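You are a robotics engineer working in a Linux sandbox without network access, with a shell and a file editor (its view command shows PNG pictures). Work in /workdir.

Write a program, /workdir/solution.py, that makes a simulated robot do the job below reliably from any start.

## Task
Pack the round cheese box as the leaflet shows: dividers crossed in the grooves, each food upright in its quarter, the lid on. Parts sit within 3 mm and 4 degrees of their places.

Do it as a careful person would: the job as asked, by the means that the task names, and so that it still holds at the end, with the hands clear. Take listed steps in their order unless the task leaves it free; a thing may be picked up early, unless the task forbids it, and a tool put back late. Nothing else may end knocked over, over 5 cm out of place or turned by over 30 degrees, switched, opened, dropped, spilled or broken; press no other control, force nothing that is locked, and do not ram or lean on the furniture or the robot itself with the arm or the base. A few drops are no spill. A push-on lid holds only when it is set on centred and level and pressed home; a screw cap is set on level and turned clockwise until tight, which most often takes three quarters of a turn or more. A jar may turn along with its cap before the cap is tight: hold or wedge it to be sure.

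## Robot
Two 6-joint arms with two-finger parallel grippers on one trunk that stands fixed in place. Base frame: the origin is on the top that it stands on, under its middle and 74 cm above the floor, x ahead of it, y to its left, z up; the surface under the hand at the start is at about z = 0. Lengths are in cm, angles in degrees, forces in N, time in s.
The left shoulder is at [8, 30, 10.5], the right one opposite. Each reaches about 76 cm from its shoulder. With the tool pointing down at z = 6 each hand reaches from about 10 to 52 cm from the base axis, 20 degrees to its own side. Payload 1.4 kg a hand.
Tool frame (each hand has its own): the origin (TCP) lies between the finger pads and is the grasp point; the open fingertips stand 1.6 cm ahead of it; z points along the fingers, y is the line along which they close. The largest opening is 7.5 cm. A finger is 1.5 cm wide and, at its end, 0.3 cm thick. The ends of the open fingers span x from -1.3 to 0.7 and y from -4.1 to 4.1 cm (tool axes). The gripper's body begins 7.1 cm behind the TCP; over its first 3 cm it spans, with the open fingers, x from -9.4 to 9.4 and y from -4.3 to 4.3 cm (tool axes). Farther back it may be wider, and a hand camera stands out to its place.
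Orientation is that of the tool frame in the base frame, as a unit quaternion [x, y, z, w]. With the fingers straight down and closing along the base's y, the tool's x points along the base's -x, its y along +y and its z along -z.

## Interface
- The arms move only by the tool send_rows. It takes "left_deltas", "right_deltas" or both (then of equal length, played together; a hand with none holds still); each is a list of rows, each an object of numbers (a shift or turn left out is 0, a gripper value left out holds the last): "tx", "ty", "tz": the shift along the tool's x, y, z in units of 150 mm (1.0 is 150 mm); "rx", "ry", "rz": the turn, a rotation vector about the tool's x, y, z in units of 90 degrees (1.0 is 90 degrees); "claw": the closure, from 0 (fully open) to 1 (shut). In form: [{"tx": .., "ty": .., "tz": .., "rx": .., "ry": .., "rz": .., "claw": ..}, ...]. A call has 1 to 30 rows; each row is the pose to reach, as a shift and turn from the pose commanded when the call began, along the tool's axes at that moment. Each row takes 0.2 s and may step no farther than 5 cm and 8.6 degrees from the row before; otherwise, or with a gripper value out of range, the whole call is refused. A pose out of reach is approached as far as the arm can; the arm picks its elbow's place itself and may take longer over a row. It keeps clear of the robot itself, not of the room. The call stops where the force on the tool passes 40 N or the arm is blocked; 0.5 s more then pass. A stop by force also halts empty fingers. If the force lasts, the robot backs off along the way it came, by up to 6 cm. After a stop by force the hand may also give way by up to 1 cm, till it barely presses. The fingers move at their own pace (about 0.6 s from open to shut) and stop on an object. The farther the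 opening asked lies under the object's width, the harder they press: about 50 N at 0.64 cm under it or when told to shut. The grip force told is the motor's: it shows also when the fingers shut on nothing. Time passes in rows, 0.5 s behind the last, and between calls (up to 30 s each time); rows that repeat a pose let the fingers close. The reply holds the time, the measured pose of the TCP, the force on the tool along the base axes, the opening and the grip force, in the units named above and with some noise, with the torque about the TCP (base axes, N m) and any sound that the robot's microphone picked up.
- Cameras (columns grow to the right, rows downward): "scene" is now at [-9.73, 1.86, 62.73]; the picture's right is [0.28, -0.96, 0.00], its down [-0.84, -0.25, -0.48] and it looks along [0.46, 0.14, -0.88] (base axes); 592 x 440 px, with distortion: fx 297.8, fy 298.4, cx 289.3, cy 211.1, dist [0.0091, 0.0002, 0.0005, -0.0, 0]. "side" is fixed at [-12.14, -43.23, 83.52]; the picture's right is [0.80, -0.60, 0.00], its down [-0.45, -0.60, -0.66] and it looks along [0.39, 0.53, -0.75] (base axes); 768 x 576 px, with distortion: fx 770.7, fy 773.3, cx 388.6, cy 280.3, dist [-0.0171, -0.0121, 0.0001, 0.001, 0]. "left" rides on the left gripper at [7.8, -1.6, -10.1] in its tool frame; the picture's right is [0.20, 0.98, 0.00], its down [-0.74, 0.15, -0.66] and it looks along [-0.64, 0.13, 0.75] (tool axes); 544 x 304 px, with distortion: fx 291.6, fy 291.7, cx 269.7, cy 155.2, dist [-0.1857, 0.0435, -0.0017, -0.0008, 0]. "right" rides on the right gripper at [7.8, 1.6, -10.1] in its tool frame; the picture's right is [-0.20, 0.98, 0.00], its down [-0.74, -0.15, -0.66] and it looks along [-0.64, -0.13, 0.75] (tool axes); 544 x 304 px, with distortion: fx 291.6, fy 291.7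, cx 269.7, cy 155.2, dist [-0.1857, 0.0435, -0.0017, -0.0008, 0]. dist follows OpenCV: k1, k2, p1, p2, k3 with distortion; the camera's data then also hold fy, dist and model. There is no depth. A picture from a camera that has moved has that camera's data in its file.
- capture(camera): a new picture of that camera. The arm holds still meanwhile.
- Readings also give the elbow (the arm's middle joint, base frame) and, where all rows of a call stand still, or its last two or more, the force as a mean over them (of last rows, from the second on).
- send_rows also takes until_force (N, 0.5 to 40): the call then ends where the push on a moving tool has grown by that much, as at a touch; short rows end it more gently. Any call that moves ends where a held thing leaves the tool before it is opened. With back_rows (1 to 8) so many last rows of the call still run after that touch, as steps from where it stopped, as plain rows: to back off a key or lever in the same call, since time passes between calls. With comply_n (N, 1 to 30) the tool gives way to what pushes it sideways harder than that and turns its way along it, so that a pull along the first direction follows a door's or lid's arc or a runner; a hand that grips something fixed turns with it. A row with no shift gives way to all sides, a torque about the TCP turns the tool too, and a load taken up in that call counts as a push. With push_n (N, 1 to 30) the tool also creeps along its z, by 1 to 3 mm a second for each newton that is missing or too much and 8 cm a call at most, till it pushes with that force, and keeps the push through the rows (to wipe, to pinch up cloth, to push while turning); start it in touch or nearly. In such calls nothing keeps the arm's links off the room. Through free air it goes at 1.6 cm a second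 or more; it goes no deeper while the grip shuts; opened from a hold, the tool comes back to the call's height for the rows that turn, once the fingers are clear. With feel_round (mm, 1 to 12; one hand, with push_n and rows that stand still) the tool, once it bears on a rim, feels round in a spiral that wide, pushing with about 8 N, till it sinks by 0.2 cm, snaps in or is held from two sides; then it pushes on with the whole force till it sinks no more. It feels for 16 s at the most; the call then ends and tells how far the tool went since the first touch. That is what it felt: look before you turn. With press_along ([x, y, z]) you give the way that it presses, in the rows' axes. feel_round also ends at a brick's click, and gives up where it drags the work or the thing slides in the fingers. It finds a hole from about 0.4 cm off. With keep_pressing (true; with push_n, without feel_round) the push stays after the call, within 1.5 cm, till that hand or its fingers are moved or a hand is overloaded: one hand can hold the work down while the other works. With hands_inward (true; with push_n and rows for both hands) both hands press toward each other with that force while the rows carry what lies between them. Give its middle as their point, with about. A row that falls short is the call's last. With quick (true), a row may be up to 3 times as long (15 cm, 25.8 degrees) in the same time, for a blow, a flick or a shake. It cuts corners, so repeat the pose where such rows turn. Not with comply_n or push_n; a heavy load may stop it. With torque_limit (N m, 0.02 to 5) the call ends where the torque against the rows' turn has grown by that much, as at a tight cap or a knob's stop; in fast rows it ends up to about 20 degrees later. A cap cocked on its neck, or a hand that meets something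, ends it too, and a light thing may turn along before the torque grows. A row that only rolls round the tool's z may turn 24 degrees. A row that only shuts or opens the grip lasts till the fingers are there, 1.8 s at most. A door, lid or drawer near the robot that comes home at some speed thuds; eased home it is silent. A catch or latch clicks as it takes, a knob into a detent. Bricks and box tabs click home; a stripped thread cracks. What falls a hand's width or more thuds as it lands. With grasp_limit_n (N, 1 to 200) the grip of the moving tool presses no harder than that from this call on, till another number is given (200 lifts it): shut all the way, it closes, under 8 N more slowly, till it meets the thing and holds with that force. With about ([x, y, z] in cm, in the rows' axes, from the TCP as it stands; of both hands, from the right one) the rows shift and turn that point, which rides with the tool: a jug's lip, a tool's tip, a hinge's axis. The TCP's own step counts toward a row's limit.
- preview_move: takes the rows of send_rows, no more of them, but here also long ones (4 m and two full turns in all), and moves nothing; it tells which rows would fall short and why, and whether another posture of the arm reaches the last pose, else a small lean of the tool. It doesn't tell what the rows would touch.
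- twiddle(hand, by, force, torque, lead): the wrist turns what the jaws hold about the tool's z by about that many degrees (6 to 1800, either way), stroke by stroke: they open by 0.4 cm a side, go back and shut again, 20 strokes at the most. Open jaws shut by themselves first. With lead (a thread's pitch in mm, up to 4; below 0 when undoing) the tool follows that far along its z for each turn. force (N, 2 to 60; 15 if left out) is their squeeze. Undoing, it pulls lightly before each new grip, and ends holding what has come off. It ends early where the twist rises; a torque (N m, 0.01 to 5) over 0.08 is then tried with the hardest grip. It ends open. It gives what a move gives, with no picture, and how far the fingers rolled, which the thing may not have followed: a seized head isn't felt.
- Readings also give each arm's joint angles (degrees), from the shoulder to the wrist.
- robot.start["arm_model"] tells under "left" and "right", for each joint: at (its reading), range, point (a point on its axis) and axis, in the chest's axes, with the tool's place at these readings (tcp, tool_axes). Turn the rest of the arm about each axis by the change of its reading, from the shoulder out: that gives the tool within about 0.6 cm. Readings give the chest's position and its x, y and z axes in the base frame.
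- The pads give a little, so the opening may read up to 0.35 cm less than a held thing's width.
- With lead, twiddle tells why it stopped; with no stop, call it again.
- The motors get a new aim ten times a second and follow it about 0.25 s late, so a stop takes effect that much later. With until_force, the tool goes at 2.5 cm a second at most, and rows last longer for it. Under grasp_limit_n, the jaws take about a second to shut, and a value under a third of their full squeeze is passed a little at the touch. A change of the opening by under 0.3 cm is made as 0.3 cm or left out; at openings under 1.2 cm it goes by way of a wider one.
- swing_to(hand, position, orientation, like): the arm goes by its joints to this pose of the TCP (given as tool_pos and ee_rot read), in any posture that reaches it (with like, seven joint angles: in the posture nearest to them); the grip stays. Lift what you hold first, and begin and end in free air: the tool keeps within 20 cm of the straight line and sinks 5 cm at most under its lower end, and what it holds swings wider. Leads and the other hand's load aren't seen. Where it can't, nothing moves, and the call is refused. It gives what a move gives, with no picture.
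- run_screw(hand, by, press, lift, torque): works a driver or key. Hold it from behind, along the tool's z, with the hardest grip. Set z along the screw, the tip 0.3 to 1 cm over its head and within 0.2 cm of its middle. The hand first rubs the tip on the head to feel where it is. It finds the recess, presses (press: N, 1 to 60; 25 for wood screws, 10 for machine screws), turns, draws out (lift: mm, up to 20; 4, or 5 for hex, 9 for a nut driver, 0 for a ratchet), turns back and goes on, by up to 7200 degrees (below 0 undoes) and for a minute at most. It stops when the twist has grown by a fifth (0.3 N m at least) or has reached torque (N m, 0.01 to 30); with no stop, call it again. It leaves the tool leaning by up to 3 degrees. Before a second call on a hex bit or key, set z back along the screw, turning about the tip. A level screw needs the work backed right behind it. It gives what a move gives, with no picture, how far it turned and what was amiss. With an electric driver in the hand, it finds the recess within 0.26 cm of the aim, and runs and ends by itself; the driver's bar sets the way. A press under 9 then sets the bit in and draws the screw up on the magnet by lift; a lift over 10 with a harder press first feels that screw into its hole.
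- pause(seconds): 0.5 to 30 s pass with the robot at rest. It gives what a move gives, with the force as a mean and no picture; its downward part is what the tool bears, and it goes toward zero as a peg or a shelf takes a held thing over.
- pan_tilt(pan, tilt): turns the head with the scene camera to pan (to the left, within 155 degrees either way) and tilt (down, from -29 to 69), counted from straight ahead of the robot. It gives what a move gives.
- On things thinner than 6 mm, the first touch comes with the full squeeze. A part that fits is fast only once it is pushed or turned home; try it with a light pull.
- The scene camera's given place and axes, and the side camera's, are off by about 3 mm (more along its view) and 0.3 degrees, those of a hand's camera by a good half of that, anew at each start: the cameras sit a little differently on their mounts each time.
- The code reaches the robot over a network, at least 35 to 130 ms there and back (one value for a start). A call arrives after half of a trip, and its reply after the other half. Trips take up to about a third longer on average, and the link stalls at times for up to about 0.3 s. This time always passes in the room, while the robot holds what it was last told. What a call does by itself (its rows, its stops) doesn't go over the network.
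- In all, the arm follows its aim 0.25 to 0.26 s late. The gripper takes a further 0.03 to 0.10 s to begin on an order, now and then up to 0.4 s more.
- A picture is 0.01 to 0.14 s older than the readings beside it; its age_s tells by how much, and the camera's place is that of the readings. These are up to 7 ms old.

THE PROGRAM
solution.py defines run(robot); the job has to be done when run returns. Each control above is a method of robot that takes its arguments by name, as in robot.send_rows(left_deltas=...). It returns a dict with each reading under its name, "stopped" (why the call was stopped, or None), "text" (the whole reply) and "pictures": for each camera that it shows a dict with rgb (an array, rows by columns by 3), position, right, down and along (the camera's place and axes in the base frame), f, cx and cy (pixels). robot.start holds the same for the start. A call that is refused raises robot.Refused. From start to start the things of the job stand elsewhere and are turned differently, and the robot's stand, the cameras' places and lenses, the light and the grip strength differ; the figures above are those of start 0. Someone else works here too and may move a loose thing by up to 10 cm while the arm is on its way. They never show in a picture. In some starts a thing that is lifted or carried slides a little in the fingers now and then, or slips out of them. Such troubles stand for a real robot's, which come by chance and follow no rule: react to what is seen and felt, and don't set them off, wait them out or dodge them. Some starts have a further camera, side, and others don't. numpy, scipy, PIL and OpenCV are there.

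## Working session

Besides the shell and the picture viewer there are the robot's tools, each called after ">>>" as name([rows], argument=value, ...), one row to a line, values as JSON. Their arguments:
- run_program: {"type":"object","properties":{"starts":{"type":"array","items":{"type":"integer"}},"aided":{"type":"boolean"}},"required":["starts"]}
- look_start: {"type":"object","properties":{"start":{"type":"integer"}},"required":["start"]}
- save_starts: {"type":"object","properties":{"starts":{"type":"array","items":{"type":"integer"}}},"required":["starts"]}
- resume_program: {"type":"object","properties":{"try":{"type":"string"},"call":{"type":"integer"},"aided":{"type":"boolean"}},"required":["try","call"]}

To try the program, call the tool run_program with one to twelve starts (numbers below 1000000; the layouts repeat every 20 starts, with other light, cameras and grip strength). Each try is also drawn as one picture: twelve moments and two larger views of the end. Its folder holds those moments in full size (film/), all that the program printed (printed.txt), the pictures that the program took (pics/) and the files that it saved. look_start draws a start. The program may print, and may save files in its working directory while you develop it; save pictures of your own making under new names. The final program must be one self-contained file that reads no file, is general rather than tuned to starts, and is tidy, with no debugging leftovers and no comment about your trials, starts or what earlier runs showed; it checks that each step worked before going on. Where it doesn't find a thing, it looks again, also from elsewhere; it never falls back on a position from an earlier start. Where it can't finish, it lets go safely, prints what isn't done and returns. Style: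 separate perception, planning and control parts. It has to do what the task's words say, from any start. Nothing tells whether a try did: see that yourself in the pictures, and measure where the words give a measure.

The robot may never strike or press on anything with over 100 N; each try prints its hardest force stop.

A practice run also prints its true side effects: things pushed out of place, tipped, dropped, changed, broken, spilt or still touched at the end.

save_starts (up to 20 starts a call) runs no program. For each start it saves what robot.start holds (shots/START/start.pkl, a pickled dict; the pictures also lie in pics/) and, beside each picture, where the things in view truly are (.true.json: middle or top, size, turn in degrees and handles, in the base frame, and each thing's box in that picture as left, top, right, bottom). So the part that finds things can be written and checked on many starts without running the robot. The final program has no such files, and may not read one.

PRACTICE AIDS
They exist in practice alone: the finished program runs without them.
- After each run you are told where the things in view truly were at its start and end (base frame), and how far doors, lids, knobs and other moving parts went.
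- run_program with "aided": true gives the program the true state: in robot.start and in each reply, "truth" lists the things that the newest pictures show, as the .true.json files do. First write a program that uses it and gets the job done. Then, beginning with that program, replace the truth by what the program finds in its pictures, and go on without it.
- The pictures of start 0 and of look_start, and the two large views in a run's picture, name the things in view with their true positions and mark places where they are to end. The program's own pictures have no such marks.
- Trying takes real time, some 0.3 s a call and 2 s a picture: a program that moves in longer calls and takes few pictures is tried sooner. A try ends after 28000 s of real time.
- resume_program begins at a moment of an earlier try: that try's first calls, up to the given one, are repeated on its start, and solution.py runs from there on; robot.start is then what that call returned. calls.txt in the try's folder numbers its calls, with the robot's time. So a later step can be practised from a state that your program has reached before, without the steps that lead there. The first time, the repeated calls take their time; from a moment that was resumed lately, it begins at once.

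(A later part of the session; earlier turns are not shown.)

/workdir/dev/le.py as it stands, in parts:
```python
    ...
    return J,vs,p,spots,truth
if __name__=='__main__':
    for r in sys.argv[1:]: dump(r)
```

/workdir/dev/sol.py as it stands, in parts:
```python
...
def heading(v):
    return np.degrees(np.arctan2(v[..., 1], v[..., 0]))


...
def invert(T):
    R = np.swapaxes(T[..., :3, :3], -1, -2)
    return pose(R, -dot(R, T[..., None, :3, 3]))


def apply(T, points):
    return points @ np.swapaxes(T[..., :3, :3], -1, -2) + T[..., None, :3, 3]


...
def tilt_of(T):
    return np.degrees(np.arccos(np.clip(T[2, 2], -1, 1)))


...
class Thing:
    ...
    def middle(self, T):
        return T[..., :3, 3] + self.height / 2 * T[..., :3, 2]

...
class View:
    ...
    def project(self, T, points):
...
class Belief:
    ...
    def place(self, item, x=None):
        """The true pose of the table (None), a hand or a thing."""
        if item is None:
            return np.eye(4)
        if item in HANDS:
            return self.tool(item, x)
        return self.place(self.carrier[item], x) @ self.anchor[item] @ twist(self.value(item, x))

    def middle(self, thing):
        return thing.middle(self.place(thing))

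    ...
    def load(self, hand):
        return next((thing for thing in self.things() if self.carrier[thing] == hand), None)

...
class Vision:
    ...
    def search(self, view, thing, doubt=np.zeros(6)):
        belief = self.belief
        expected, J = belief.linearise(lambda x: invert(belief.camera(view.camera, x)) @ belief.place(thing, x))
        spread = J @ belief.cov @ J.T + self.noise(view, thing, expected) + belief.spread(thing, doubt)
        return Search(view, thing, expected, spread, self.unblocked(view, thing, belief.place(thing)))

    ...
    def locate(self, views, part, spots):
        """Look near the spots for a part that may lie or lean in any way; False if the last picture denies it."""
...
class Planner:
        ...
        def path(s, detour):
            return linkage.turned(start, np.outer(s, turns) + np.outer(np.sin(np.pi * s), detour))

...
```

>>> run_program(starts=[170,172,173,175,176,178,181,167,168,154], aided=true)

```text
start 170: the program ran to its end; ended at 434 s after 200 calls; force stops 0; side effects: none; picture: runs/026_start170/film.png
truly, at the start (base frame, cm): round cheese box middle [30.4, 10.7, 2.8], turned -68.0 degrees; notched divider middle [39.8, -17.1, 2.6], turned -97.0 degrees; notched divider middle [44.2, -17.7, 2.6], turned -97.0 degrees; waxed cheddar truckle middle [23.1, -20.1, 2.3], turned -97.0 degrees; cracker stack middle [24.3, -10.2, 2.5], turned -97.0 degrees; herb goat cheese middle [31.7, -21.2, 2.2], turned -97.0 degrees; fig chutney jar middle [32.9, -11.3, 2.6], turned -97.0 degrees; round box lid middle [34.3, 36.8, 2.4], turned -93.0 degrees; lid tray middle [34.3, 36.8, 0.6], turned -93.0 degrees; picnic tray middle [33.1, -16.3, 1.0], turned -97.0 degrees; picnic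 cheese box leaflet middle [60.9, 9.7, 13.3], turned -88.0 degrees
truly, at the end (base frame, cm): round cheese box middle [30.4, 10.7, 2.8], turned -68.0 degrees; notched divider middle [30.5, 10.8, 2.7], turned -68.0 degrees; notched divider middle [30.5, 10.8, 2.7], turned -158.0 degrees; waxed cheddar truckle middle [22.1, -22.9, 2.3], turned -100.0 degrees; cracker stack middle [21.5, -13.8, 2.9], turned 126.0 degrees; herb goat cheese middle [30.0, -20.8, 2.2], turned -98.0 degrees; fig chutney jar middle [36.4, -11.4, 2.6], turned -103.0 degrees; round box lid middle [34.3, 36.8, 2.4], turned -93.0 degrees; picnic tray middle [33.1, -16.3, 1.0], turned -97.0 degrees; green napkin middle [22.9, 79.6, 2.0], its own corners [[13.5, 75.9, 0.1], [18.8, 86.7, 0.1], [20.7, 83.2, 2.9], [32.3, 69.1, 0.1]], 25% lying open; picnic cheese box leaflet middle [60.9, 9.7, 13.3], turned -88.0 degrees
e 2285, in run
    self.work()
    ~~~~~~~~~^^
  File "solution.py", line 2459, in _work
    raise _End
<run_path>._End

A 0.00/0.00/0.0 B 0.00/0.00/0.0 t434 cpu50 pics75 calls200

start 172: the program ran to its end; ended at 574 s after 248 calls; force stops 0; side effects: none; picture: runs/026_start172/film.png
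truly, at the start (base frame, cm): round cheese box middle [23.2, 29.5, 2.8], turned -85.0 degrees; notched divider middle [31.0, 2.9, 2.6], turned -88.0 degrees; notched divider middle [35.5, 3.1, 2.6], turned -88.0 degrees; waxed cheddar truckle middle [15.0, -2.7, 2.3], turned -88.0 degrees; cracker stack middle [14.6, 7.3, 2.5], turned -88.0 degrees; herb goat cheese middle [23.7, -2.4, 2.2], turned -88.0 degrees; fig chutney jar middle [23.3, 7.6, 2.6], turned -88.0 degrees; round box lid middle [23.1, 56.5, 2.4], turned -84.0 degrees; picnic cheese box leaflet middle [49.1, 30.0, 13.3], turned -90.0 degrees; picnic tray middle [24.3, 2.7, 1.0], turned -88.0 degrees; lid tray middle [23.1, 56.5, 0.6], turned -84.0 degrees
truly, at the end (base frame, cm): round cheese box middle [23.1, 29.5, 2.8], turned -85.0 degrees; notched divider middle [23.2, 29.5, 2.7], turned -85.0 degrees; notched divider middle [23.2, 29.5, 2.7], turned 5.0 degrees; waxed cheddar truckle middle [12.7, -1.7, 2.6], turned -169.0 degrees; cracker stack middle [17.0, 7.3, 2.5], turned -4.0 degrees; herb goat cheese middle [20.6, -5.9, 2.4], turned 120.0 degrees; fig chutney jar middle [25.0, 10.8, 2.5], turned -25.0 degrees; round box lid middle [23.1, 56.5, 2.4], turned -84.0 degrees; picnic tray middle [24.3, 2.7, 1.0], turned -88.0 degrees; lid tray middle [23.1, 56.5, 0.6], turned -84.0 degrees; green napkin middle [12.9, 99.6, 2.0], its own corners [[3.5, 95.9, 0.1], [8.8, 106.7, 0.1], [10.7, 103.2, 2.9], [22.3, 89.1, 0.1]], 25% lying open
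Setback: the divider with its notch up is not home
e 2285, in run
    self.work()
    ~~~~~~~~~^^
  File "solution.py", line 2459, in _work
    raise _End
<run_path>._End

A 0.00/-0.00/0.0 B 0.00/0.00/0.0 t574 cpu57 pics96 calls248

start 173: the program ran to its end; ended at 442 s after 193 calls; force stops 0; side effects: none; picture: runs/026_start173/film.png
truly, at the start (base frame, cm): round cheese box middle [22.2, 20.4, 2.8], turned -84.0 degrees; notched divider middle [29.2, -7.4, 2.6], turned -105.0 degrees; notched divider middle [33.6, -8.5, 2.6], turned -105.0 degrees; waxed cheddar truckle middle [12.3, -8.1, 2.3], turned -105.0 degrees; cracker stack middle [14.8, 1.6, 2.5], turned -105.0 degrees; herb goat cheese middle [20.7, -10.3, 2.2], turned -105.0 degrees; fig chutney jar middle [23.2, -0.6, 2.6], turned -105.0 degrees; round box lid middle [24.1, 46.4, 2.4], turned -87.0 degrees; picnic cheese box leaflet middle [50.5, 20.1, 13.3], turned -92.0 degrees; lid tray middle [24.1, 46.4, 0.6], turned -87.0 degrees; picnic tray middle [22.7, -5.7, 1.0], turned -105.0 degrees
truly, at the end (base frame, cm): round cheese box middle [22.2, 20.4, 2.8], turned -85.0 degrees; notched divider middle [22.2, 20.4, 2.7], turned -85.0 degrees; notched divider middle [22.3, 20.4, 2.7], turned 5.0 degrees; waxed cheddar truckle middle [2.4, -7.0, 1.9], turned -37.0 degrees; cracker stack middle [15.3, 2.2, 2.5], turned -94.0 degrees; herb goat cheese middle [17.0, -10.3, 2.2], turned -116.0 degrees; fig chutney jar middle [22.9, -1.8, 2.6], turned -105.0 degrees; round box lid middle [24.1, 46.4, 2.4], turned -87.0 degrees; picnic tray middle [22.7, -5.7, 1.0], turned -105.0 degrees; green napkin middle [12.9, 89.6, 2.0], its own corners [[3.5,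 85.9, 0.1], [8.8, 96.7, 0.1], [10.7, 93.2, 2.9], [22.3, 79.1, 0.1]], 25% lying open; picnic cheese box leaflet middle [50.5, 20.1, 13.3], turned -92.0 degrees; lid tray middle [24.1, 46.4, 0.6], turned -87.0 degrees
e 2285, in run
    self.work()
    ~~~~~~~~~^^
  File "solution.py", line 2459, in _work
    raise _End
<run_path>._End

A 0.00/-0.00/0.0 B 0.00/-0.00/0.0 t442 cpu49 pics75 calls193

start 175: the program ran to its end; ended at 441 s after 194 calls; force stops 0; side effects: none; picture: runs/026_start175/film.png
truly, at the start (base frame, cm): round cheese box middle [33.4, 11.7, 2.8], turned -100.0 degrees; notched divider middle [40.5, -14.5, 2.6], turned -90.0 degrees; notched divider middle [45.0, -14.5, 2.6], turned -90.0 degrees; waxed cheddar truckle middle [24.3, -19.6, 2.3], turned -90.0 degrees; cracker stack middle [24.3, -9.6, 2.5], turned -90.0 degrees; herb goat cheese middle [33.0, -19.6, 2.2], turned -90.0 degrees; fig chutney jar middle [33.0, -9.6, 2.6], turned -90.0 degrees; round box lid middle [33.4, 36.6, 2.4], turned -95.0 degrees; lid tray middle [33.4, 36.6, 0.6], turned -95.0 degrees; picnic tray middle [33.8, -14.6, 1.0], turned -90.0 degrees; picnic cheese box leaflet middle [60.7, 10.5, 13.3], turned -86.0 degrees
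truly, at the end (base frame, cm): round cheese box middle [33.4, 11.7, 2.8], turned -100.0 degrees; notched divider middle [33.5, 11.7, 2.7], turned -100.0 degrees; notched divider middle [33.5, 11.8, 2.7], turned 170.0 degrees; waxed cheddar truckle middle [33.3, -18.8, 2.6], turned 131.0 degrees; cracker stack middle [21.8, -7.6, 2.5], turned 2.0 degrees; herb goat cheese middle [34.8, -23.0, 2.4], turned 38.0 degrees; fig chutney jar middle [33.6, -7.8, 2.6], turned -79.0 degrees; round box lid middle [33.4, 36.6, 2.4], turned -95.0 degrees; picnic tray middle [33.8, -14.6, 1.0], turned -90.0 degrees; green napkin middle [22.9, 79.6, 2.0], its own corners [[13.5, 75.9, 0.1], [18.8, 86.7, 0.1], [20.7, 83.2, 2.9], [32.3, 69.1, 0.1]], 25% lying open; picnic cheese box leaflet middle [60.7, 10.5, 13.3], turned -86.0 degrees
e 2285, in run
    self.work()
    ~~~~~~~~~^^
  File "solution.py", line 2459, in _work
    raise _End
<run_path>._End

A 0.00/0.00/0.0 B 0.00/0.00/0.0 t441 cpu50 pics75 calls194

start 176: the program ran to its end; ended at 446 s after 199 calls; force stops 0; side effects: none; picture: runs/026_start176/film.png
truly, at the start (base frame, cm): round cheese box middle [31.2, 10.3, 2.8], turned -85.0 degrees; notched divider middle [39.8, -14.9, 2.6], turned -90.0 degrees; notched divider middle [44.3, -14.9, 2.6], turned -90.0 degrees; waxed cheddar truckle middle [23.6, -19.8, 2.3], turned -90.0 degrees; cracker stack middle [23.7, -9.8, 2.5], turned -90.0 degrees; herb goat cheese middle [32.3, -19.8, 2.2], turned -90.0 degrees; fig chutney jar middle [32.4, -9.8, 2.6], turned -90.0 degrees; round box lid middle [35.1, 35.5, 2.4], turned -90.0 degrees; lid tray middle [35.1, 35.5, 0.6], turned -90.0 degrees; picnic tray middle [33.1,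 -14.8, 1.0], turned -90.0 degrees; picnic cheese box leaflet middle [59.9, 9.7, 13.3], turned -90.0 degrees
truly, at the end (base frame, cm): round cheese box middle [31.2, 10.3, 2.8], turned -85.0 degrees; notched divider middle [31.3, 10.4, 2.7], turned -85.0 degrees; notched divider middle [31.2, 10.4, 2.7], turned -175.0 degrees; waxed cheddar truckle middle [23.9, -20.2, 2.3], turned -123.0 degrees; cracker stack middle [22.0, -11.3, 2.5], turned -135.0 degrees; herb goat cheese middle [35.0, -21.0, 2.2], turned -155.0 degrees; fig chutney jar middle [36.4, -8.2, 2.6], turned -79.0 degrees; round box lid middle [35.1, 35.5, 2.4], turned -90.0 degrees; picnic tray middle [33.1, -14.8, 1.0], turned -90.0 degrees; picnic cheese box leaflet middle [59.9, 9.7, 13.3], turned -90.0 degrees; green napkin middle [22.9, 79.6, 2.0], its own corners [[13.5, 75.9, 0.1], [18.8, 86.7, 0.1], [20.7, 83.2, 2.9], [32.3, 69.1, 0.1]], 25% lying open
e 2285, in run
    self.work()
    ~~~~~~~~~^^
  File "solution.py", line 2459, in _work
    raise _End
<run_path>._End

A 0.00/0.00/0.0 B 0.00/0.00/0.0 t446 cpu50 pics75 calls199

start 178: the program ran to its end; ended at 423 s after 180 calls; force stops 0; side effects: none; picture: runs/026_start178/film.png
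truly, at the start (base frame, cm): round cheese box middle [27.3, 20.9, 2.8], turned -101.0 degrees; notched divider middle [34.9, -4.4, 2.6], turned -89.0 degrees; notched divider middle [39.4, -4.3, 2.6], turned -89.0 degrees; waxed cheddar truckle middle [18.8, -9.8, 2.3], turned -89.0 degrees; cracker stack middle [18.6, 0.2, 2.5], turned -89.0 degrees; herb goat cheese middle [27.5, -9.6, 2.2], turned -89.0 degrees; fig chutney jar middle [27.3, 0.4, 2.6], turned -89.0 degrees; round box lid middle [28.9, 47.3, 2.4], turned -88.0 degrees; picnic cheese box leaflet middle [55.2, 19.8, 13.3], turned -90.0 degrees; lid tray middle [28.9, 47.3, 0.6], turned -88.0 degrees; picnic tray middle [28.2, -4.6, 1.0], turned -89.0 degrees
truly, at the end (base frame, cm): round cheese box middle [27.3, 20.9, 2.8], turned -101.0 degrees; notched divider middle [27.3, 20.9, 2.7], turned -101.0 degrees; notched divider middle [27.2, 20.9, 2.7], turned -11.0 degrees; waxed cheddar truckle middle [21.2, -10.7, 2.3], turned -89.0 degrees; cracker stack middle [22.0, 2.0, 2.5], turned 20.0 degrees; herb goat cheese middle [34.9, -3.3, 2.2], turned -90.0 degrees; fig chutney jar middle [26.3, 2.8, 2.6], turned -92.0 degrees; round box lid middle [28.9, 47.3, 2.4], turned -88.0 degrees; picnic tray middle [28.2, -4.6, 1.0], turned -89.0 degrees; picnic cheese box leaflet middle [55.2, 19.8, 13.3], turned -90.0 degrees
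e 2285, in run
    self.work()
    ~~~~~~~~~^^
  File "solution.py", line 2459, in _work
    raise _End
<run_path>._End

A 0.00/0.00/0.0 B 0.00/0.00/0.0 t423 cpu48 pics68 calls180

start 181: the program ran to its end; ended at 346 s after 168 calls; force stops 0; side effects: none; picture: runs/026_start181/film.png
truly, at the start (base frame, cm): round cheese box middle [31.4, 9.9, 2.8], turned -83.0 degrees; notched divider middle [39.0, -14.5, 2.6], turned -74.0 degrees; notched divider middle [43.3, -13.3, 2.6], turned -74.0 degrees; waxed cheddar truckle middle [24.9, -23.9, 2.3], turned -74.0 degrees; cracker stack middle [22.1, -14.3, 2.5], turned -74.0 degrees; herb goat cheese middle [33.2, -21.4, 2.2], turned -74.0 degrees; fig chutney jar middle [30.4, -11.8, 2.6], turned -74.0 degrees; round box lid middle [34.7, 37.0, 2.4], turned -89.0 degrees; lid tray middle [34.7, 37.0, 0.6], turned -89.0 degrees; picnic tray middle [32.6, -16.4, 1.0], turned -74.0 degrees; picnic cheese box leaflet middle [61.4, 10.8, 13.3], turned -93.0 degrees
truly, at the end (base frame, cm): round cheese box middle [25.4, 6.0, 2.8], turned -83.0 degrees; notched divider middle [25.4, 6.0, 2.7], turned -83.0 degrees; notched divider middle [25.4, 6.1, 2.7], turned -173.0 degrees; waxed cheddar truckle middle [25.4, -22.3, 2.3], turned -87.0 degrees; cracker stack middle [53.3, -33.2, 2.1], turned 6.0 degrees; herb goat cheese middle [33.0, -21.4, 2.2], turned -74.0 degrees; fig chutney jar middle [30.1, -12.5, 2.6], turned -75.0 degrees; round box lid middle [34.7, 37.0, 2.4], turned -89.0 degrees; picnic tray middle [32.6, -16.4, 1.0], turned -74.0 degrees; green napkin middle [22.9, 79.6, 2.0], its own corners [[13.5, 75.9, 0.1], [18.8, 86.7, 0.1], [20.7, 83.2, 2.9], [32.3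, 69.1, 0.1]], 25% lying open
Setback: the box is not where it was expected
e 2285, in run
    self.work()
    ~~~~~~~~~^^
  File "solution.py", line 2459, in _work
    raise _End
<run_path>._End

A 0.00/-0.00/0.0 B 0.00/0.00/0.0 t346 cpu48 pics65 calls168

start 167: the program ran to its end; ended at 481 s after 205 calls; force stops 0; side effects: none; picture: runs/026_start167/film.png
truly, at the start (base frame, cm): round cheese box middle [27.7, 30.7, 2.8], turned -101.0 degrees; notched divider middle [34.2, 6.4, 2.6], turned -92.0 degrees; notched divider middle [38.7, 6.3, 2.6], turned -92.0 degrees; waxed cheddar truckle middle [17.9, 1.9, 2.3], turned -92.0 degrees; cracker stack middle [18.1, 11.9, 2.5], turned -92.0 degrees; herb goat cheese middle [26.5, 1.6, 2.2], turned -92.0 degrees; fig chutney jar middle [26.8, 11.6, 2.6], turned -92.0 degrees; round box lid middle [29.0, 54.7, 2.4], turned -86.0 degrees; picnic cheese box leaflet middle [54.7, 27.9, 13.3], turned -91.0 degrees; picnic tray middle [27.5, 6.6, 1.0], turned -92.0 degrees; lid tray middle [29.0, 54.7, 0.6], turned -86.0 degrees
truly, at the end (base frame, cm): round cheese box middle [27.7, 30.7, 2.8], turned -101.0 degrees; notched divider middle [27.7, 30.7, 2.7], turned 79.0 degrees; notched divider middle [27.7, 30.6, 2.7], turned -11.0 degrees; waxed cheddar truckle middle [17.9, 7.2, 2.6], turned 50.0 degrees; cracker stack middle [22.0, 12.4, 2.5], turned -38.0 degrees; herb goat cheese middle [22.0, -2.1, 2.4], turned 84.0 degrees; fig chutney jar middle [27.5, 10.9, 2.6], turned -92.0 degrees; round box lid middle [29.0, 54.7, 2.4], turned -86.0 degrees; picnic tray middle [27.5, 6.6, 1.0], turned -92.0 degrees; picnic cheese box leaflet middle [54.7, 27.9, 13.3],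 turned -91.0 degrees; lid tray middle [29.0, 54.7, 0.6], turned -86.0 degrees
e 2285, in run
    self.work()
    ~~~~~~~~~^^
  File "solution.py", line 2459, in _work
    raise _End
<run_path>._End

A 0.00/0.00/0.0 B 0.00/0.00/0.0 t481 cpu46 pics76 calls205

start 168: the program ran to its end; ended at 429 s after 200 calls; force stops 0; side effects: none; picture: runs/026_start168/film.png
truly, at the start (base frame, cm): round cheese box middle [30.8, 10.0, 2.8], turned -81.0 degrees; notched divider middle [39.5, -17.8, 2.6], turned -92.0 degrees; notched divider middle [44.0, -18.0, 2.6], turned -92.0 degrees; waxed cheddar truckle middle [23.1, -22.1, 2.3], turned -92.0 degrees; cracker stack middle [23.5, -12.1, 2.5], turned -92.0 degrees; herb goat cheese middle [31.8, -22.5, 2.2], turned -92.0 degrees; fig chutney jar middle [32.2, -12.5, 2.6], turned -92.0 degrees; round box lid middle [33.3, 36.3, 2.4], turned -100.0 degrees; lid tray middle [33.3, 36.3, 0.6], turned -100.0 degrees; picnic tray middle [32.8, -17.5, 1.0], turned -92.0 degrees; picnic cheese box leaflet middle [60.4, 10.6, 13.3], turned -87.0 degrees
truly, at the end (base frame, cm): round cheese box middle [30.8, 10.0, 2.8], turned -81.0 degrees; notched divider middle [30.9, 10.0, 2.7], turned -81.0 degrees; notched divider middle [30.9, 10.1, 2.7], turned -171.0 degrees; waxed cheddar truckle middle [25.5, -21.3, 2.3], turned -119.0 degrees; cracker stack middle [22.0, -11.1, 2.5], turned -130.0 degrees; herb goat cheese middle [29.7, -26.2, 2.5], turned -104.0 degrees; fig chutney jar middle [33.4, -15.2, 2.5], turned -167.0 degrees; round box lid middle [33.3, 36.3, 2.4], turned -100.0 degrees; picnic tray middle [32.8, -17.5, 1.0], turned -92.0 degrees; green napkin middle [22.9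, 79.6, 2.0], its own corners [[13.5, 75.9, 0.1], [18.8, 86.7, 0.1], [20.7, 83.2, 2.9], [32.3, 69.1, 0.1]], 25% lying open; picnic cheese box leaflet middle [60.4, 10.6, 13.3], turned -87.0 degrees
e 2285, in run
    self.work()
    ~~~~~~~~~^^
  File "solution.py", line 2459, in _work
    raise _End
<run_path>._End

A 0.00/0.00/0.0 B 0.00/-0.00/0.0 t429 cpu50 pics75 calls200

start 154: the program ran to its end; ended at 479 s after 208 calls; force stops 0; side effects: none; picture: runs/026_start154/film.png
truly, at the start (base frame, cm): round cheese box middle [28.1, 14.9, 2.8], turned -97.0 degrees; notched divider middle [36.8, -10.5, 2.6], turned -90.0 degrees; notched divider middle [41.3, -10.5, 2.6], turned -90.0 degrees; waxed cheddar truckle middle [20.6, -15.5, 2.3], turned -90.0 degrees; cracker stack middle [20.6, -5.5, 2.5], turned -90.0 degrees; herb goat cheese middle [29.3, -15.5, 2.2], turned -90.0 degrees; fig chutney jar middle [29.3, -5.5, 2.6], turned -90.0 degrees; round box lid middle [28.2, 39.8, 2.4], turned -87.0 degrees; lid tray middle [28.2, 39.8, 0.6], turned -87.0 degrees; picnic cheese box leaflet middle [57.0, 13.6, 13.3], turned -88.0 degrees; picnic tray middle [30.1, -10.5, 1.0], turned -90.0 degrees
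truly, at the end (base frame, cm): round cheese box middle [28.2, 14.8, 2.8], turned -97.0 degrees; notched divider middle [28.2, 14.8, 2.7], turned -97.0 degrees; notched divider middle [28.3, 14.8, 2.7], turned -7.0 degrees; waxed cheddar truckle middle [21.1, -15.6, 3.1], turned -97.0 degrees; cracker stack middle [21.0, -3.1, 2.6], turned -146.0 degrees; herb goat cheese middle [25.0, -19.3, 2.5], turned 94.0 degrees; fig chutney jar middle [29.1, -3.7, 2.6], turned -90.0 degrees; round box lid middle [24.0, 38.3, 2.4], turned -89.0 degrees; picnic tray middle [30.1, -10.5, 1.0], turned -90.0 degrees; green napkin middle [17.9, 84.6, 2.0], its own corners [[8.5, 80.9, 0.1], [13.8, 91.7, 0.1], [15.7, 88.2, 2.9], [27.3, 74.1, 0.1]], 25% lying open; picnic cheese box leaflet middle [57.0, 13.6, 13.3], turned -88.0 degrees
e 2285, in run
    self.work()
    ~~~~~~~~~^^
  File "solution.py", line 2459, in _work
    raise _End
<run_path>._End

A 0.00/-0.00/0.0 B 0.00/-0.00/0.0 t479 cpu51 pics75 calls208
```

```bash
cd /workdir/dev; cat > lb.py <<'E'
"bench of locate: python lb.py a|b [filter]"
import le,glob,sol,numpy as np,sys,time,re
from multiprocessing import Pool
from sol import *
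def episodes(kind):
    L=sorted(glob.glob(f'/workdir/runs/02[56]*/ep_*_{kind}.pkl'))
    old={'a':['018_start123_00','018_start125_00','018_start131_00','023_start151_00','024_start174_00','024_start174_02','024_start177_00','024_start179_00','024_start180_00'],
         'b':['018_start123_01','018_start125_01','018_start131_01','023_start151_01','024_start174_01','024_start174_03','024_start177_01','024_start179_01','024_start179_09','024_start179_21','024_start179_23','024_start179_25','024_start180_01']}[kind]
    return L+[f'/tmp/le/{o}.pkl' for o in old]
def short(fn): return re.sub(r'.*/(\d+)_start(\d+)(/ep)?_(\w+).pkl',r'\2_\4',fn)
def one(fn):
    J,vs,p,spots,t=le.load(fn);B,V=J.belief,J.vision;t0=time.process_time()
    if len(vs)>1:
        m=B.middle(p);spots=V.spots(p);spots=spots[np.linalg.norm((spots-m)[:,:2],axis=1)<6]
    else: spots=V.spots(p)
    r=V.locate(vs,p,spots)
    e=B.middle(p)-t['centre'];ti=tilt_of(B.place(p));tt=t['tilt']
    dt=abs(ti-tt) if p.name=='jar' else abs(min(ti,180-ti)-min(tt,180-tt))
    ok=r and (np.linalg.norm(e)<2.5 if len(vs)==1 else np.linalg.norm(e)<.5 and dt<8)
    return ok,'%-16s %-5s true %s yaw%4.0f tilt%3d  %s'%(short(fn),'' if ok else 'BAD',t['centre'],t['yaw'],tt,'err %s tilt %.0f axis %.0f'%(np.round(e,1),ti,heading(B.place(p)[:3,2])) if r else 'NOT FOUND')+' %.1fs'%(time.process_time()-t0)
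if __name__=='__main__':
    L=[f for f in episodes(sys.argv[1]) if len(sys.argv)<3 or sys.argv[2]=='all' or re.search(sys.argv[2],short(f))]
    R=Pool(2).map(one,L,1)
    for ok,s in R:
        if not ok or len(sys.argv)>2: print(s)
    print(sum(r[0] for r in R),'of',len(R))
E
export OMP_NUM_THREADS=1 OPENBLAS_NUM_THREADS=1; python lb.py b all; python lb.py a
```

```text
179_cheddar_b          true [19.6, 2.1, 2.3] yaw -92 tilt  0  err [-0.1  0.1 -0. ] tilt 0 axis 32 1.8s
179_crackers_b         true [18.4, 11.2, 2.5] yaw-118 tilt 90  err [-0.1  0.2  0. ] tilt 92 axis -28 2.0s
179_goat_b             true [26.2, 0.8, 2.2] yaw -95 tilt  0  err [-0.1  0.2 -0. ] tilt 0 axis 67 2.1s
179_jar_b              true [30.3, 6.8, 2.6] yaw -74 tilt  0  err [-0.   0.2 -0.1] tilt 0 axis 39 2.3s
154_cheddar_b          true [21.1, -15.6, 3.1] yaw -97 tilt 49  err [0.3 0.  0.1] tilt 49 axis 98 1.8s
154_crackers_b         true [21.0, -3.1, 2.6] yaw-146 tilt 90  err [ 0.3 -0.   0. ] tilt 89 axis 124 2.1s
154_goat_b       BAD   true [24.9, -19.2, 2.4] yaw  93 tilt 91  err [ 0.5 -0.  -0.1] tilt 18 axis 79 2.1s
154_jar_b              true [29.1, -3.7, 2.6] yaw -90 tilt  0  err [ 0.2  0.1 -0.1] tilt 0 axis 24 2.3s
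167_cheddar_b    BAD   true [17.9, 7.2, 2.6] yaw  50 tilt 91  err [-0.2 -0.4  0.2] tilt 89 axis -39 1.8s
167_crackers_b         true [22.0, 12.4, 2.5] yaw -38 tilt 90  err [-0.1 -0.2  0.1] tilt 90 axis 52 2.1s
167_goat_b       BAD   true [22.0, -2.1, 2.4] yaw  84 tilt 91  err [-0.  -0.7 -0.3] tilt 0 axis -167 2.1s
167_jar_b              true [27.3, 10.9, 2.6] yaw -90 tilt  0  err [-0.1 -0.1 -0.1] tilt 0 axis -37 2.2s
168_cheddar_b          true [20.9, -21.7, 2.6] yaw-119 tilt 11  err [-0.1 -0.   0.1] tilt 11 axis -6 1.8s
168_crackers_b         true [22.0, -11.1, 2.5] yaw-130 tilt 90  err [ 0.  0. -0.] tilt 91 axis -40 2.0s
168_goat_b             true [29.7, -26.2, 2.5] yaw-104 tilt 12  err [ 0.1 -0.   0.1] tilt 12 axis 88 1.9s
168_jar_b              true [33.4, -15.2, 2.5] yaw-167 tilt 90  err [ 0.1 -0.2 -0.1] tilt 87 axis -78 2.1s
170_cheddar_b          true [22.1, -22.9, 2.3] yaw-100 tilt  0  err [ 0.4 -0.1 -0. ] tilt 0 axis 89 1.8s
170_crackers_b         true [21.5, -13.8, 2.9] yaw 126 tilt 79  err [ 0.4 -0.   0. ] tilt 78 axis 151 2.0s
170_goat_b             true [30.0, -20.8, 2.2] yaw -98 tilt  0  err [ 0.4  0.  -0. ] tilt 0 axis 89 2.1s
170_jar_b              true [36.4, -11.4, 2.6] yaw-103 tilt  0  err [ 0.3 -0.  -0.1] tilt 0 axis -152 2.3s
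172_cheddar_b    BAD   true [12.7, -1.7, 2.6] yaw-169 tilt 91  err [ 0.4 -0.3  0.1] tilt 92 axis 100 1.7s
172_crackers_b         true [17.0, 7.3, 2.5] yaw  -4 tilt 90  err [ 0.4 -0.3  0. ] tilt 92 axis -93 1.9s
172_goat_b       BAD   true [20.6, -5.9, 2.4] yaw 120 tilt 91  err [ 0.7 -0.4 -0.1] tilt 19 axis 100 2.0s
172_jar_b        BAD   true [25.0, 10.8, 2.5] yaw -25 tilt 90  err [ 0.6 -0.2 -0.1] tilt 89 axis 65 2.2s
173_cheddar_b    BAD   true [2.4, -7.0, 1.9] yaw -37 tilt180  err [ 0.3  0.9 -0. ] tilt 0 axis -18 1.7s
173_crackers_b   BAD   true [15.3, 2.2, 2.5] yaw -94 tilt  0  err [ 0.2  0.7 -0.1] tilt 0 axis 63 2.1s
173_goat_b       BAD   true [17.0, -10.3, 2.2] yaw-116 tilt  0  err [ 0.2  0.6 -0.1] tilt 0 axis 26 2.2s
173_jar_b        BAD   true [22.9, -1.8, 2.6] yaw-105 tilt  0  err [ 0.2  0.7 -0.1] tilt 0 axis -44 2.3s
175_cheddar_b          true [33.3, -18.8, 2.6] yaw 131 tilt 91  err [ 0.1  0.3 -0.1] tilt 93 axis 31 1.9s
175_crackers_b         true [26.3, -6.6, 2.5] yaw  34 tilt 90  err [0.1 0.2 0.1] tilt 89 axis 124 2.1s
175_goat_b       BAD   true [34.8, -23.0, 2.4] yaw  39 tilt 91  err [ 0.3  0.2 -0. ] tilt 16 axis -110 2.1s
175_jar_b              true [33.6, -7.8, 2.6] yaw -79 tilt  0  err [ 0.1  0.3 -0.1] tilt 0 axis 31 2.3s
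176_cheddar_b          true [23.9, -20.2, 2.3] yaw-123 tilt  0  err [ 0.1 -0.  -0. ] tilt 0 axis 146 1.9s
176_crackers_b         true [22.0, -11.3, 2.5] yaw-135 tilt 90  err [0.1 0.  0.1] tilt 89 axis 135 2.1s
176_goat_b             true [35.0, -21.0, 2.2] yaw-155 tilt  0  err [ 0.2  0.1 -0.1] tilt 0 axis 29 2.2s
176_jar_b              true [36.4, -8.2, 2.6] yaw -79 tilt  0  err [ 0.1  0.1 -0.1] tilt 0 axis 54 2.3s
178_cheddar_b          true [21.2, -10.7, 2.3] yaw -89 tilt  0  err [-0.  -0.2  0. ] tilt 2 axis -70 1.9s
178_crackers_b         true [22.0, 2.0, 2.5] yaw  20 tilt 90  err [-0.  -0.1  0.1] tilt 91 axis -70 2.1s
178_jar_b              true [26.3, 2.8, 2.6] yaw -92 tilt  0  err [ 0.1 -0.1 -0.1] tilt 0 axis 54 2.3s
181_cheddar_b          true [25.4, -22.3, 2.3] yaw -87 tilt  0  err [-0.  -0.2 -0. ] tilt 0 axis -112 1.9s
181_goat_b             true [33.0, -21.4, 2.2] yaw -74 tilt  0  err [ 0.  -0.2 -0.1] tilt 0 axis -14 1.0s
181_jar_b              true [30.1, -12.5, 2.6] yaw -75 tilt  0  err [ 0.5 -0.3 -0.4] tilt 8 axis 163 1.2s
123_01           BAD   true [35.0, -14.6, 2.5] yaw-144 tilt 90  err [0.6 0.4 0. ] tilt 90 axis -53 2.3s
125_01                 true [24.2, -20.8, 2.3] yaw -93 tilt  0  err [ 0.1 -0.  -0. ] tilt 0 axis -114 1.9s
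131_01                 true [22.8, -11.2, 2.6] yaw -85 tilt  0  err [ 0.2 -0.1 -0.1] tilt 0 axis 26 2.3s
151_01                 true [29.3, -5.8, 2.6] yaw -93 tilt  0  err [ 0.3 -0.  -0.1] tilt 0 axis -36 2.3s
174_01                 true [21.1, -5.8, 2.5] yaw -95 tilt  0  err [-0.1  0.  -0.1] tilt 0 axis -27 2.2s
174_03                 true [21.5, -12.3, 2.2] yaw -91 tilt  0  err [-0.1 -0.  -0.1] tilt 0 axis 83 2.2s
177_01           BAD   true [33.3, -16.6, 2.5] yaw 153 tilt 90  err [ 1.   0.3 -0.1] tilt 90 axis -117 2.2s
179_01           BAD   true [31.9, 3.6, 2.5] yaw -65 tilt 91  NOT FOUND 2.0s
179_09           BAD   true [31.9, 3.6, 2.5] yaw -65 tilt 91  err [ 0.   0.3 -0.3] tilt 14 axis 86 2.1s
179_21           BAD   true [31.9, 3.6, 2.5] yaw -65 tilt 91  err [ 0.2  0.4 -0.1] tilt 24 axis 109 2.1s
179_23           BAD   true [31.9, 3.6, 2.5] yaw -65 tilt 91  err [-0.1  0.2 -0.6] tilt 18 axis 62 2.1s
179_25           BAD   true [31.9, 3.6, 2.5] yaw -65 tilt 91  NOT FOUND 2.0s
180_01                 true [28.0, -7.3, 2.6] yaw -87 tilt  0  err [ 0.1 -0.2 -0.1] tilt 0 axis 60 2.3s
37 of 55
172_jar_a        BAD   true [25.0, 10.8, 2.5] yaw -25 tilt 90  err [-10.8  21.    1.7] tilt 79 axis -20 1.1s
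50 of 51
```

```bash
cd /workdir/dev; cat > lv.py <<'E'
import le,lb,sol,numpy as np,sys,cv2,re
from sol import *
rows=[]
for fn in lb.episodes('b'):
    if not re.search(sys.argv[1],lb.short(fn)): continue
    J,vs,p,spots,t=le.load(fn);row=[]
    import os
    if os.path.exists(fn.replace('_b.pkl','_c.pkl')) and fn.endswith('_b.pkl'): vs=vs+le.load(fn.replace('_b.pkl','_c.pkl'))[1]
    for v in vs:
        T=invert(v.pose);c=np.array([t['centre']]);q=v.project(T,c)[0];s=v.focal[0]*4.6/apply(T,c)[0,2]
        M=np.array([[s/100,0,q[0]-s],[0,s/100,q[1]-s]])
        im=cv2.warpAffine(v.rgb[...,::-1],M,(200,200),flags=cv2.INTER_CUBIC|cv2.WARP_INVERSE_MAP)
        row.append(im if v.camera=='scene' else im[::-1,::-1])
    row+=[row[0]*0]*(6-len(row));r=np.hstack(row).copy();cv2.putText(r,lb.short(fn),(2,12),0,.45,(0,0,255));rows.append(r)
cv2.imwrite('m0.png',np.vstack(rows))
E
python lv.py '(154|167|172|175|176)_goat'
```

```text
(no output)
```

View /workdir/dev/m0.png

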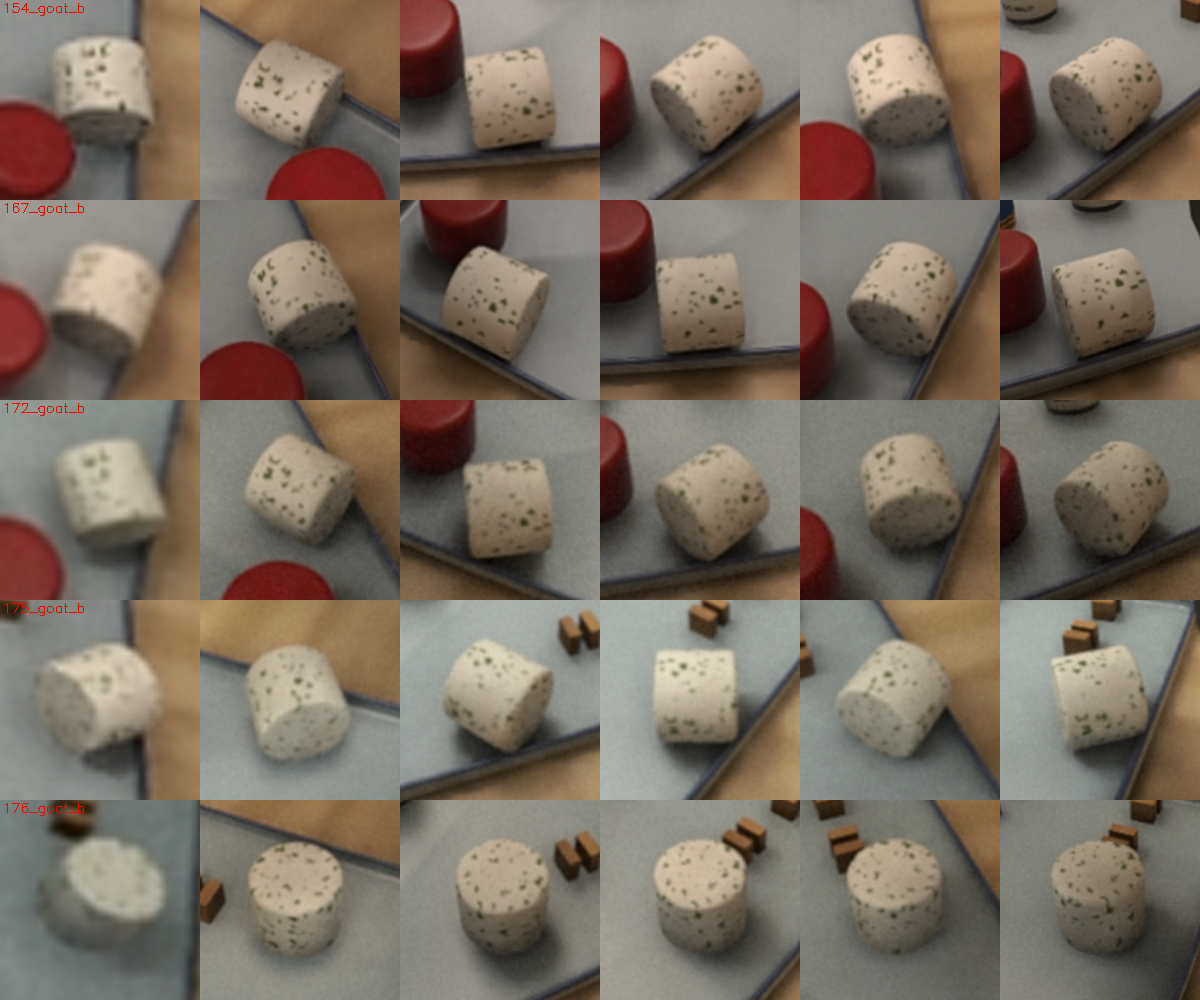

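```bash
cd /workdir/dev; cat ed.py; sed -n 222,238p ../src/p1_models.py; grep -n "\.edges(\|\.patches(" ../src/*.py harness.py rp.py | cut -c1-170
```

```text
class F:
    def __init__(s,n):
        import glob
        s.p=glob.glob(f'/workdir/src/p{n}*.py')[0] if isinstance(n,int) else n;s.s=open(s.p).read()
    def rep(s,a,b):
        assert s.s.count(a)==1,(a,s.s.count(a));s.s=s.s.replace(a,b);s.save();return s
    def between(s,a,b,new):
        assert s.s.count(a)==1,(a,s.s.count(a))
        i=s.s.index(a);j=s.s.index(b,i+1) if b else len(s.s);s.s=s.s[:i]+new+s.s[j:];s.save();return s
    def save(s): open(s.p,'w').write(s.s)
    name = ""
    radius = height = 0.0
    symmetry = 0  # the least turn about z that leaves it unchanged; 0 for a round thing

    def postures(self):
        """The upright one comes first."""
        yaws = {0: [0.0], 180: np.arange(-84.0, 90, 6), 360: np.arange(-44.0, 45, 4)}[self.symmetry]
        return [Posture(np.eye(4), yaws)]

    def edges(self, eye):
        """The edges that show from the eye, which is given in the thing's frame."""
        raise NotImplementedError

    def patches(self, eye):
        """Spots of known colour that show from the eye."""
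        raise NotImplementedError

../src/p2_perception.py:119:        points = thing.edges(invert(expected)[:3, 3])[:, :3]
../src/p2_perception.py:130:        return [rows[self.unblocked(rows[:, :3])] for rows in (self.thing.edges(eye), self.thing.patches(eye))]
../src/p2_perception.py:197:        colour = mean_seen(*colour_match(view, T, thing.patches(model_eye)), unseen=0.1)
../src/p2_perception.py:199:        edges = thinned(thing.edges(model_eye), 80)
../src/p2_perception.py:559:            edges, patches = thinned(part.edges(eye), 50), part.patches(eye)
```

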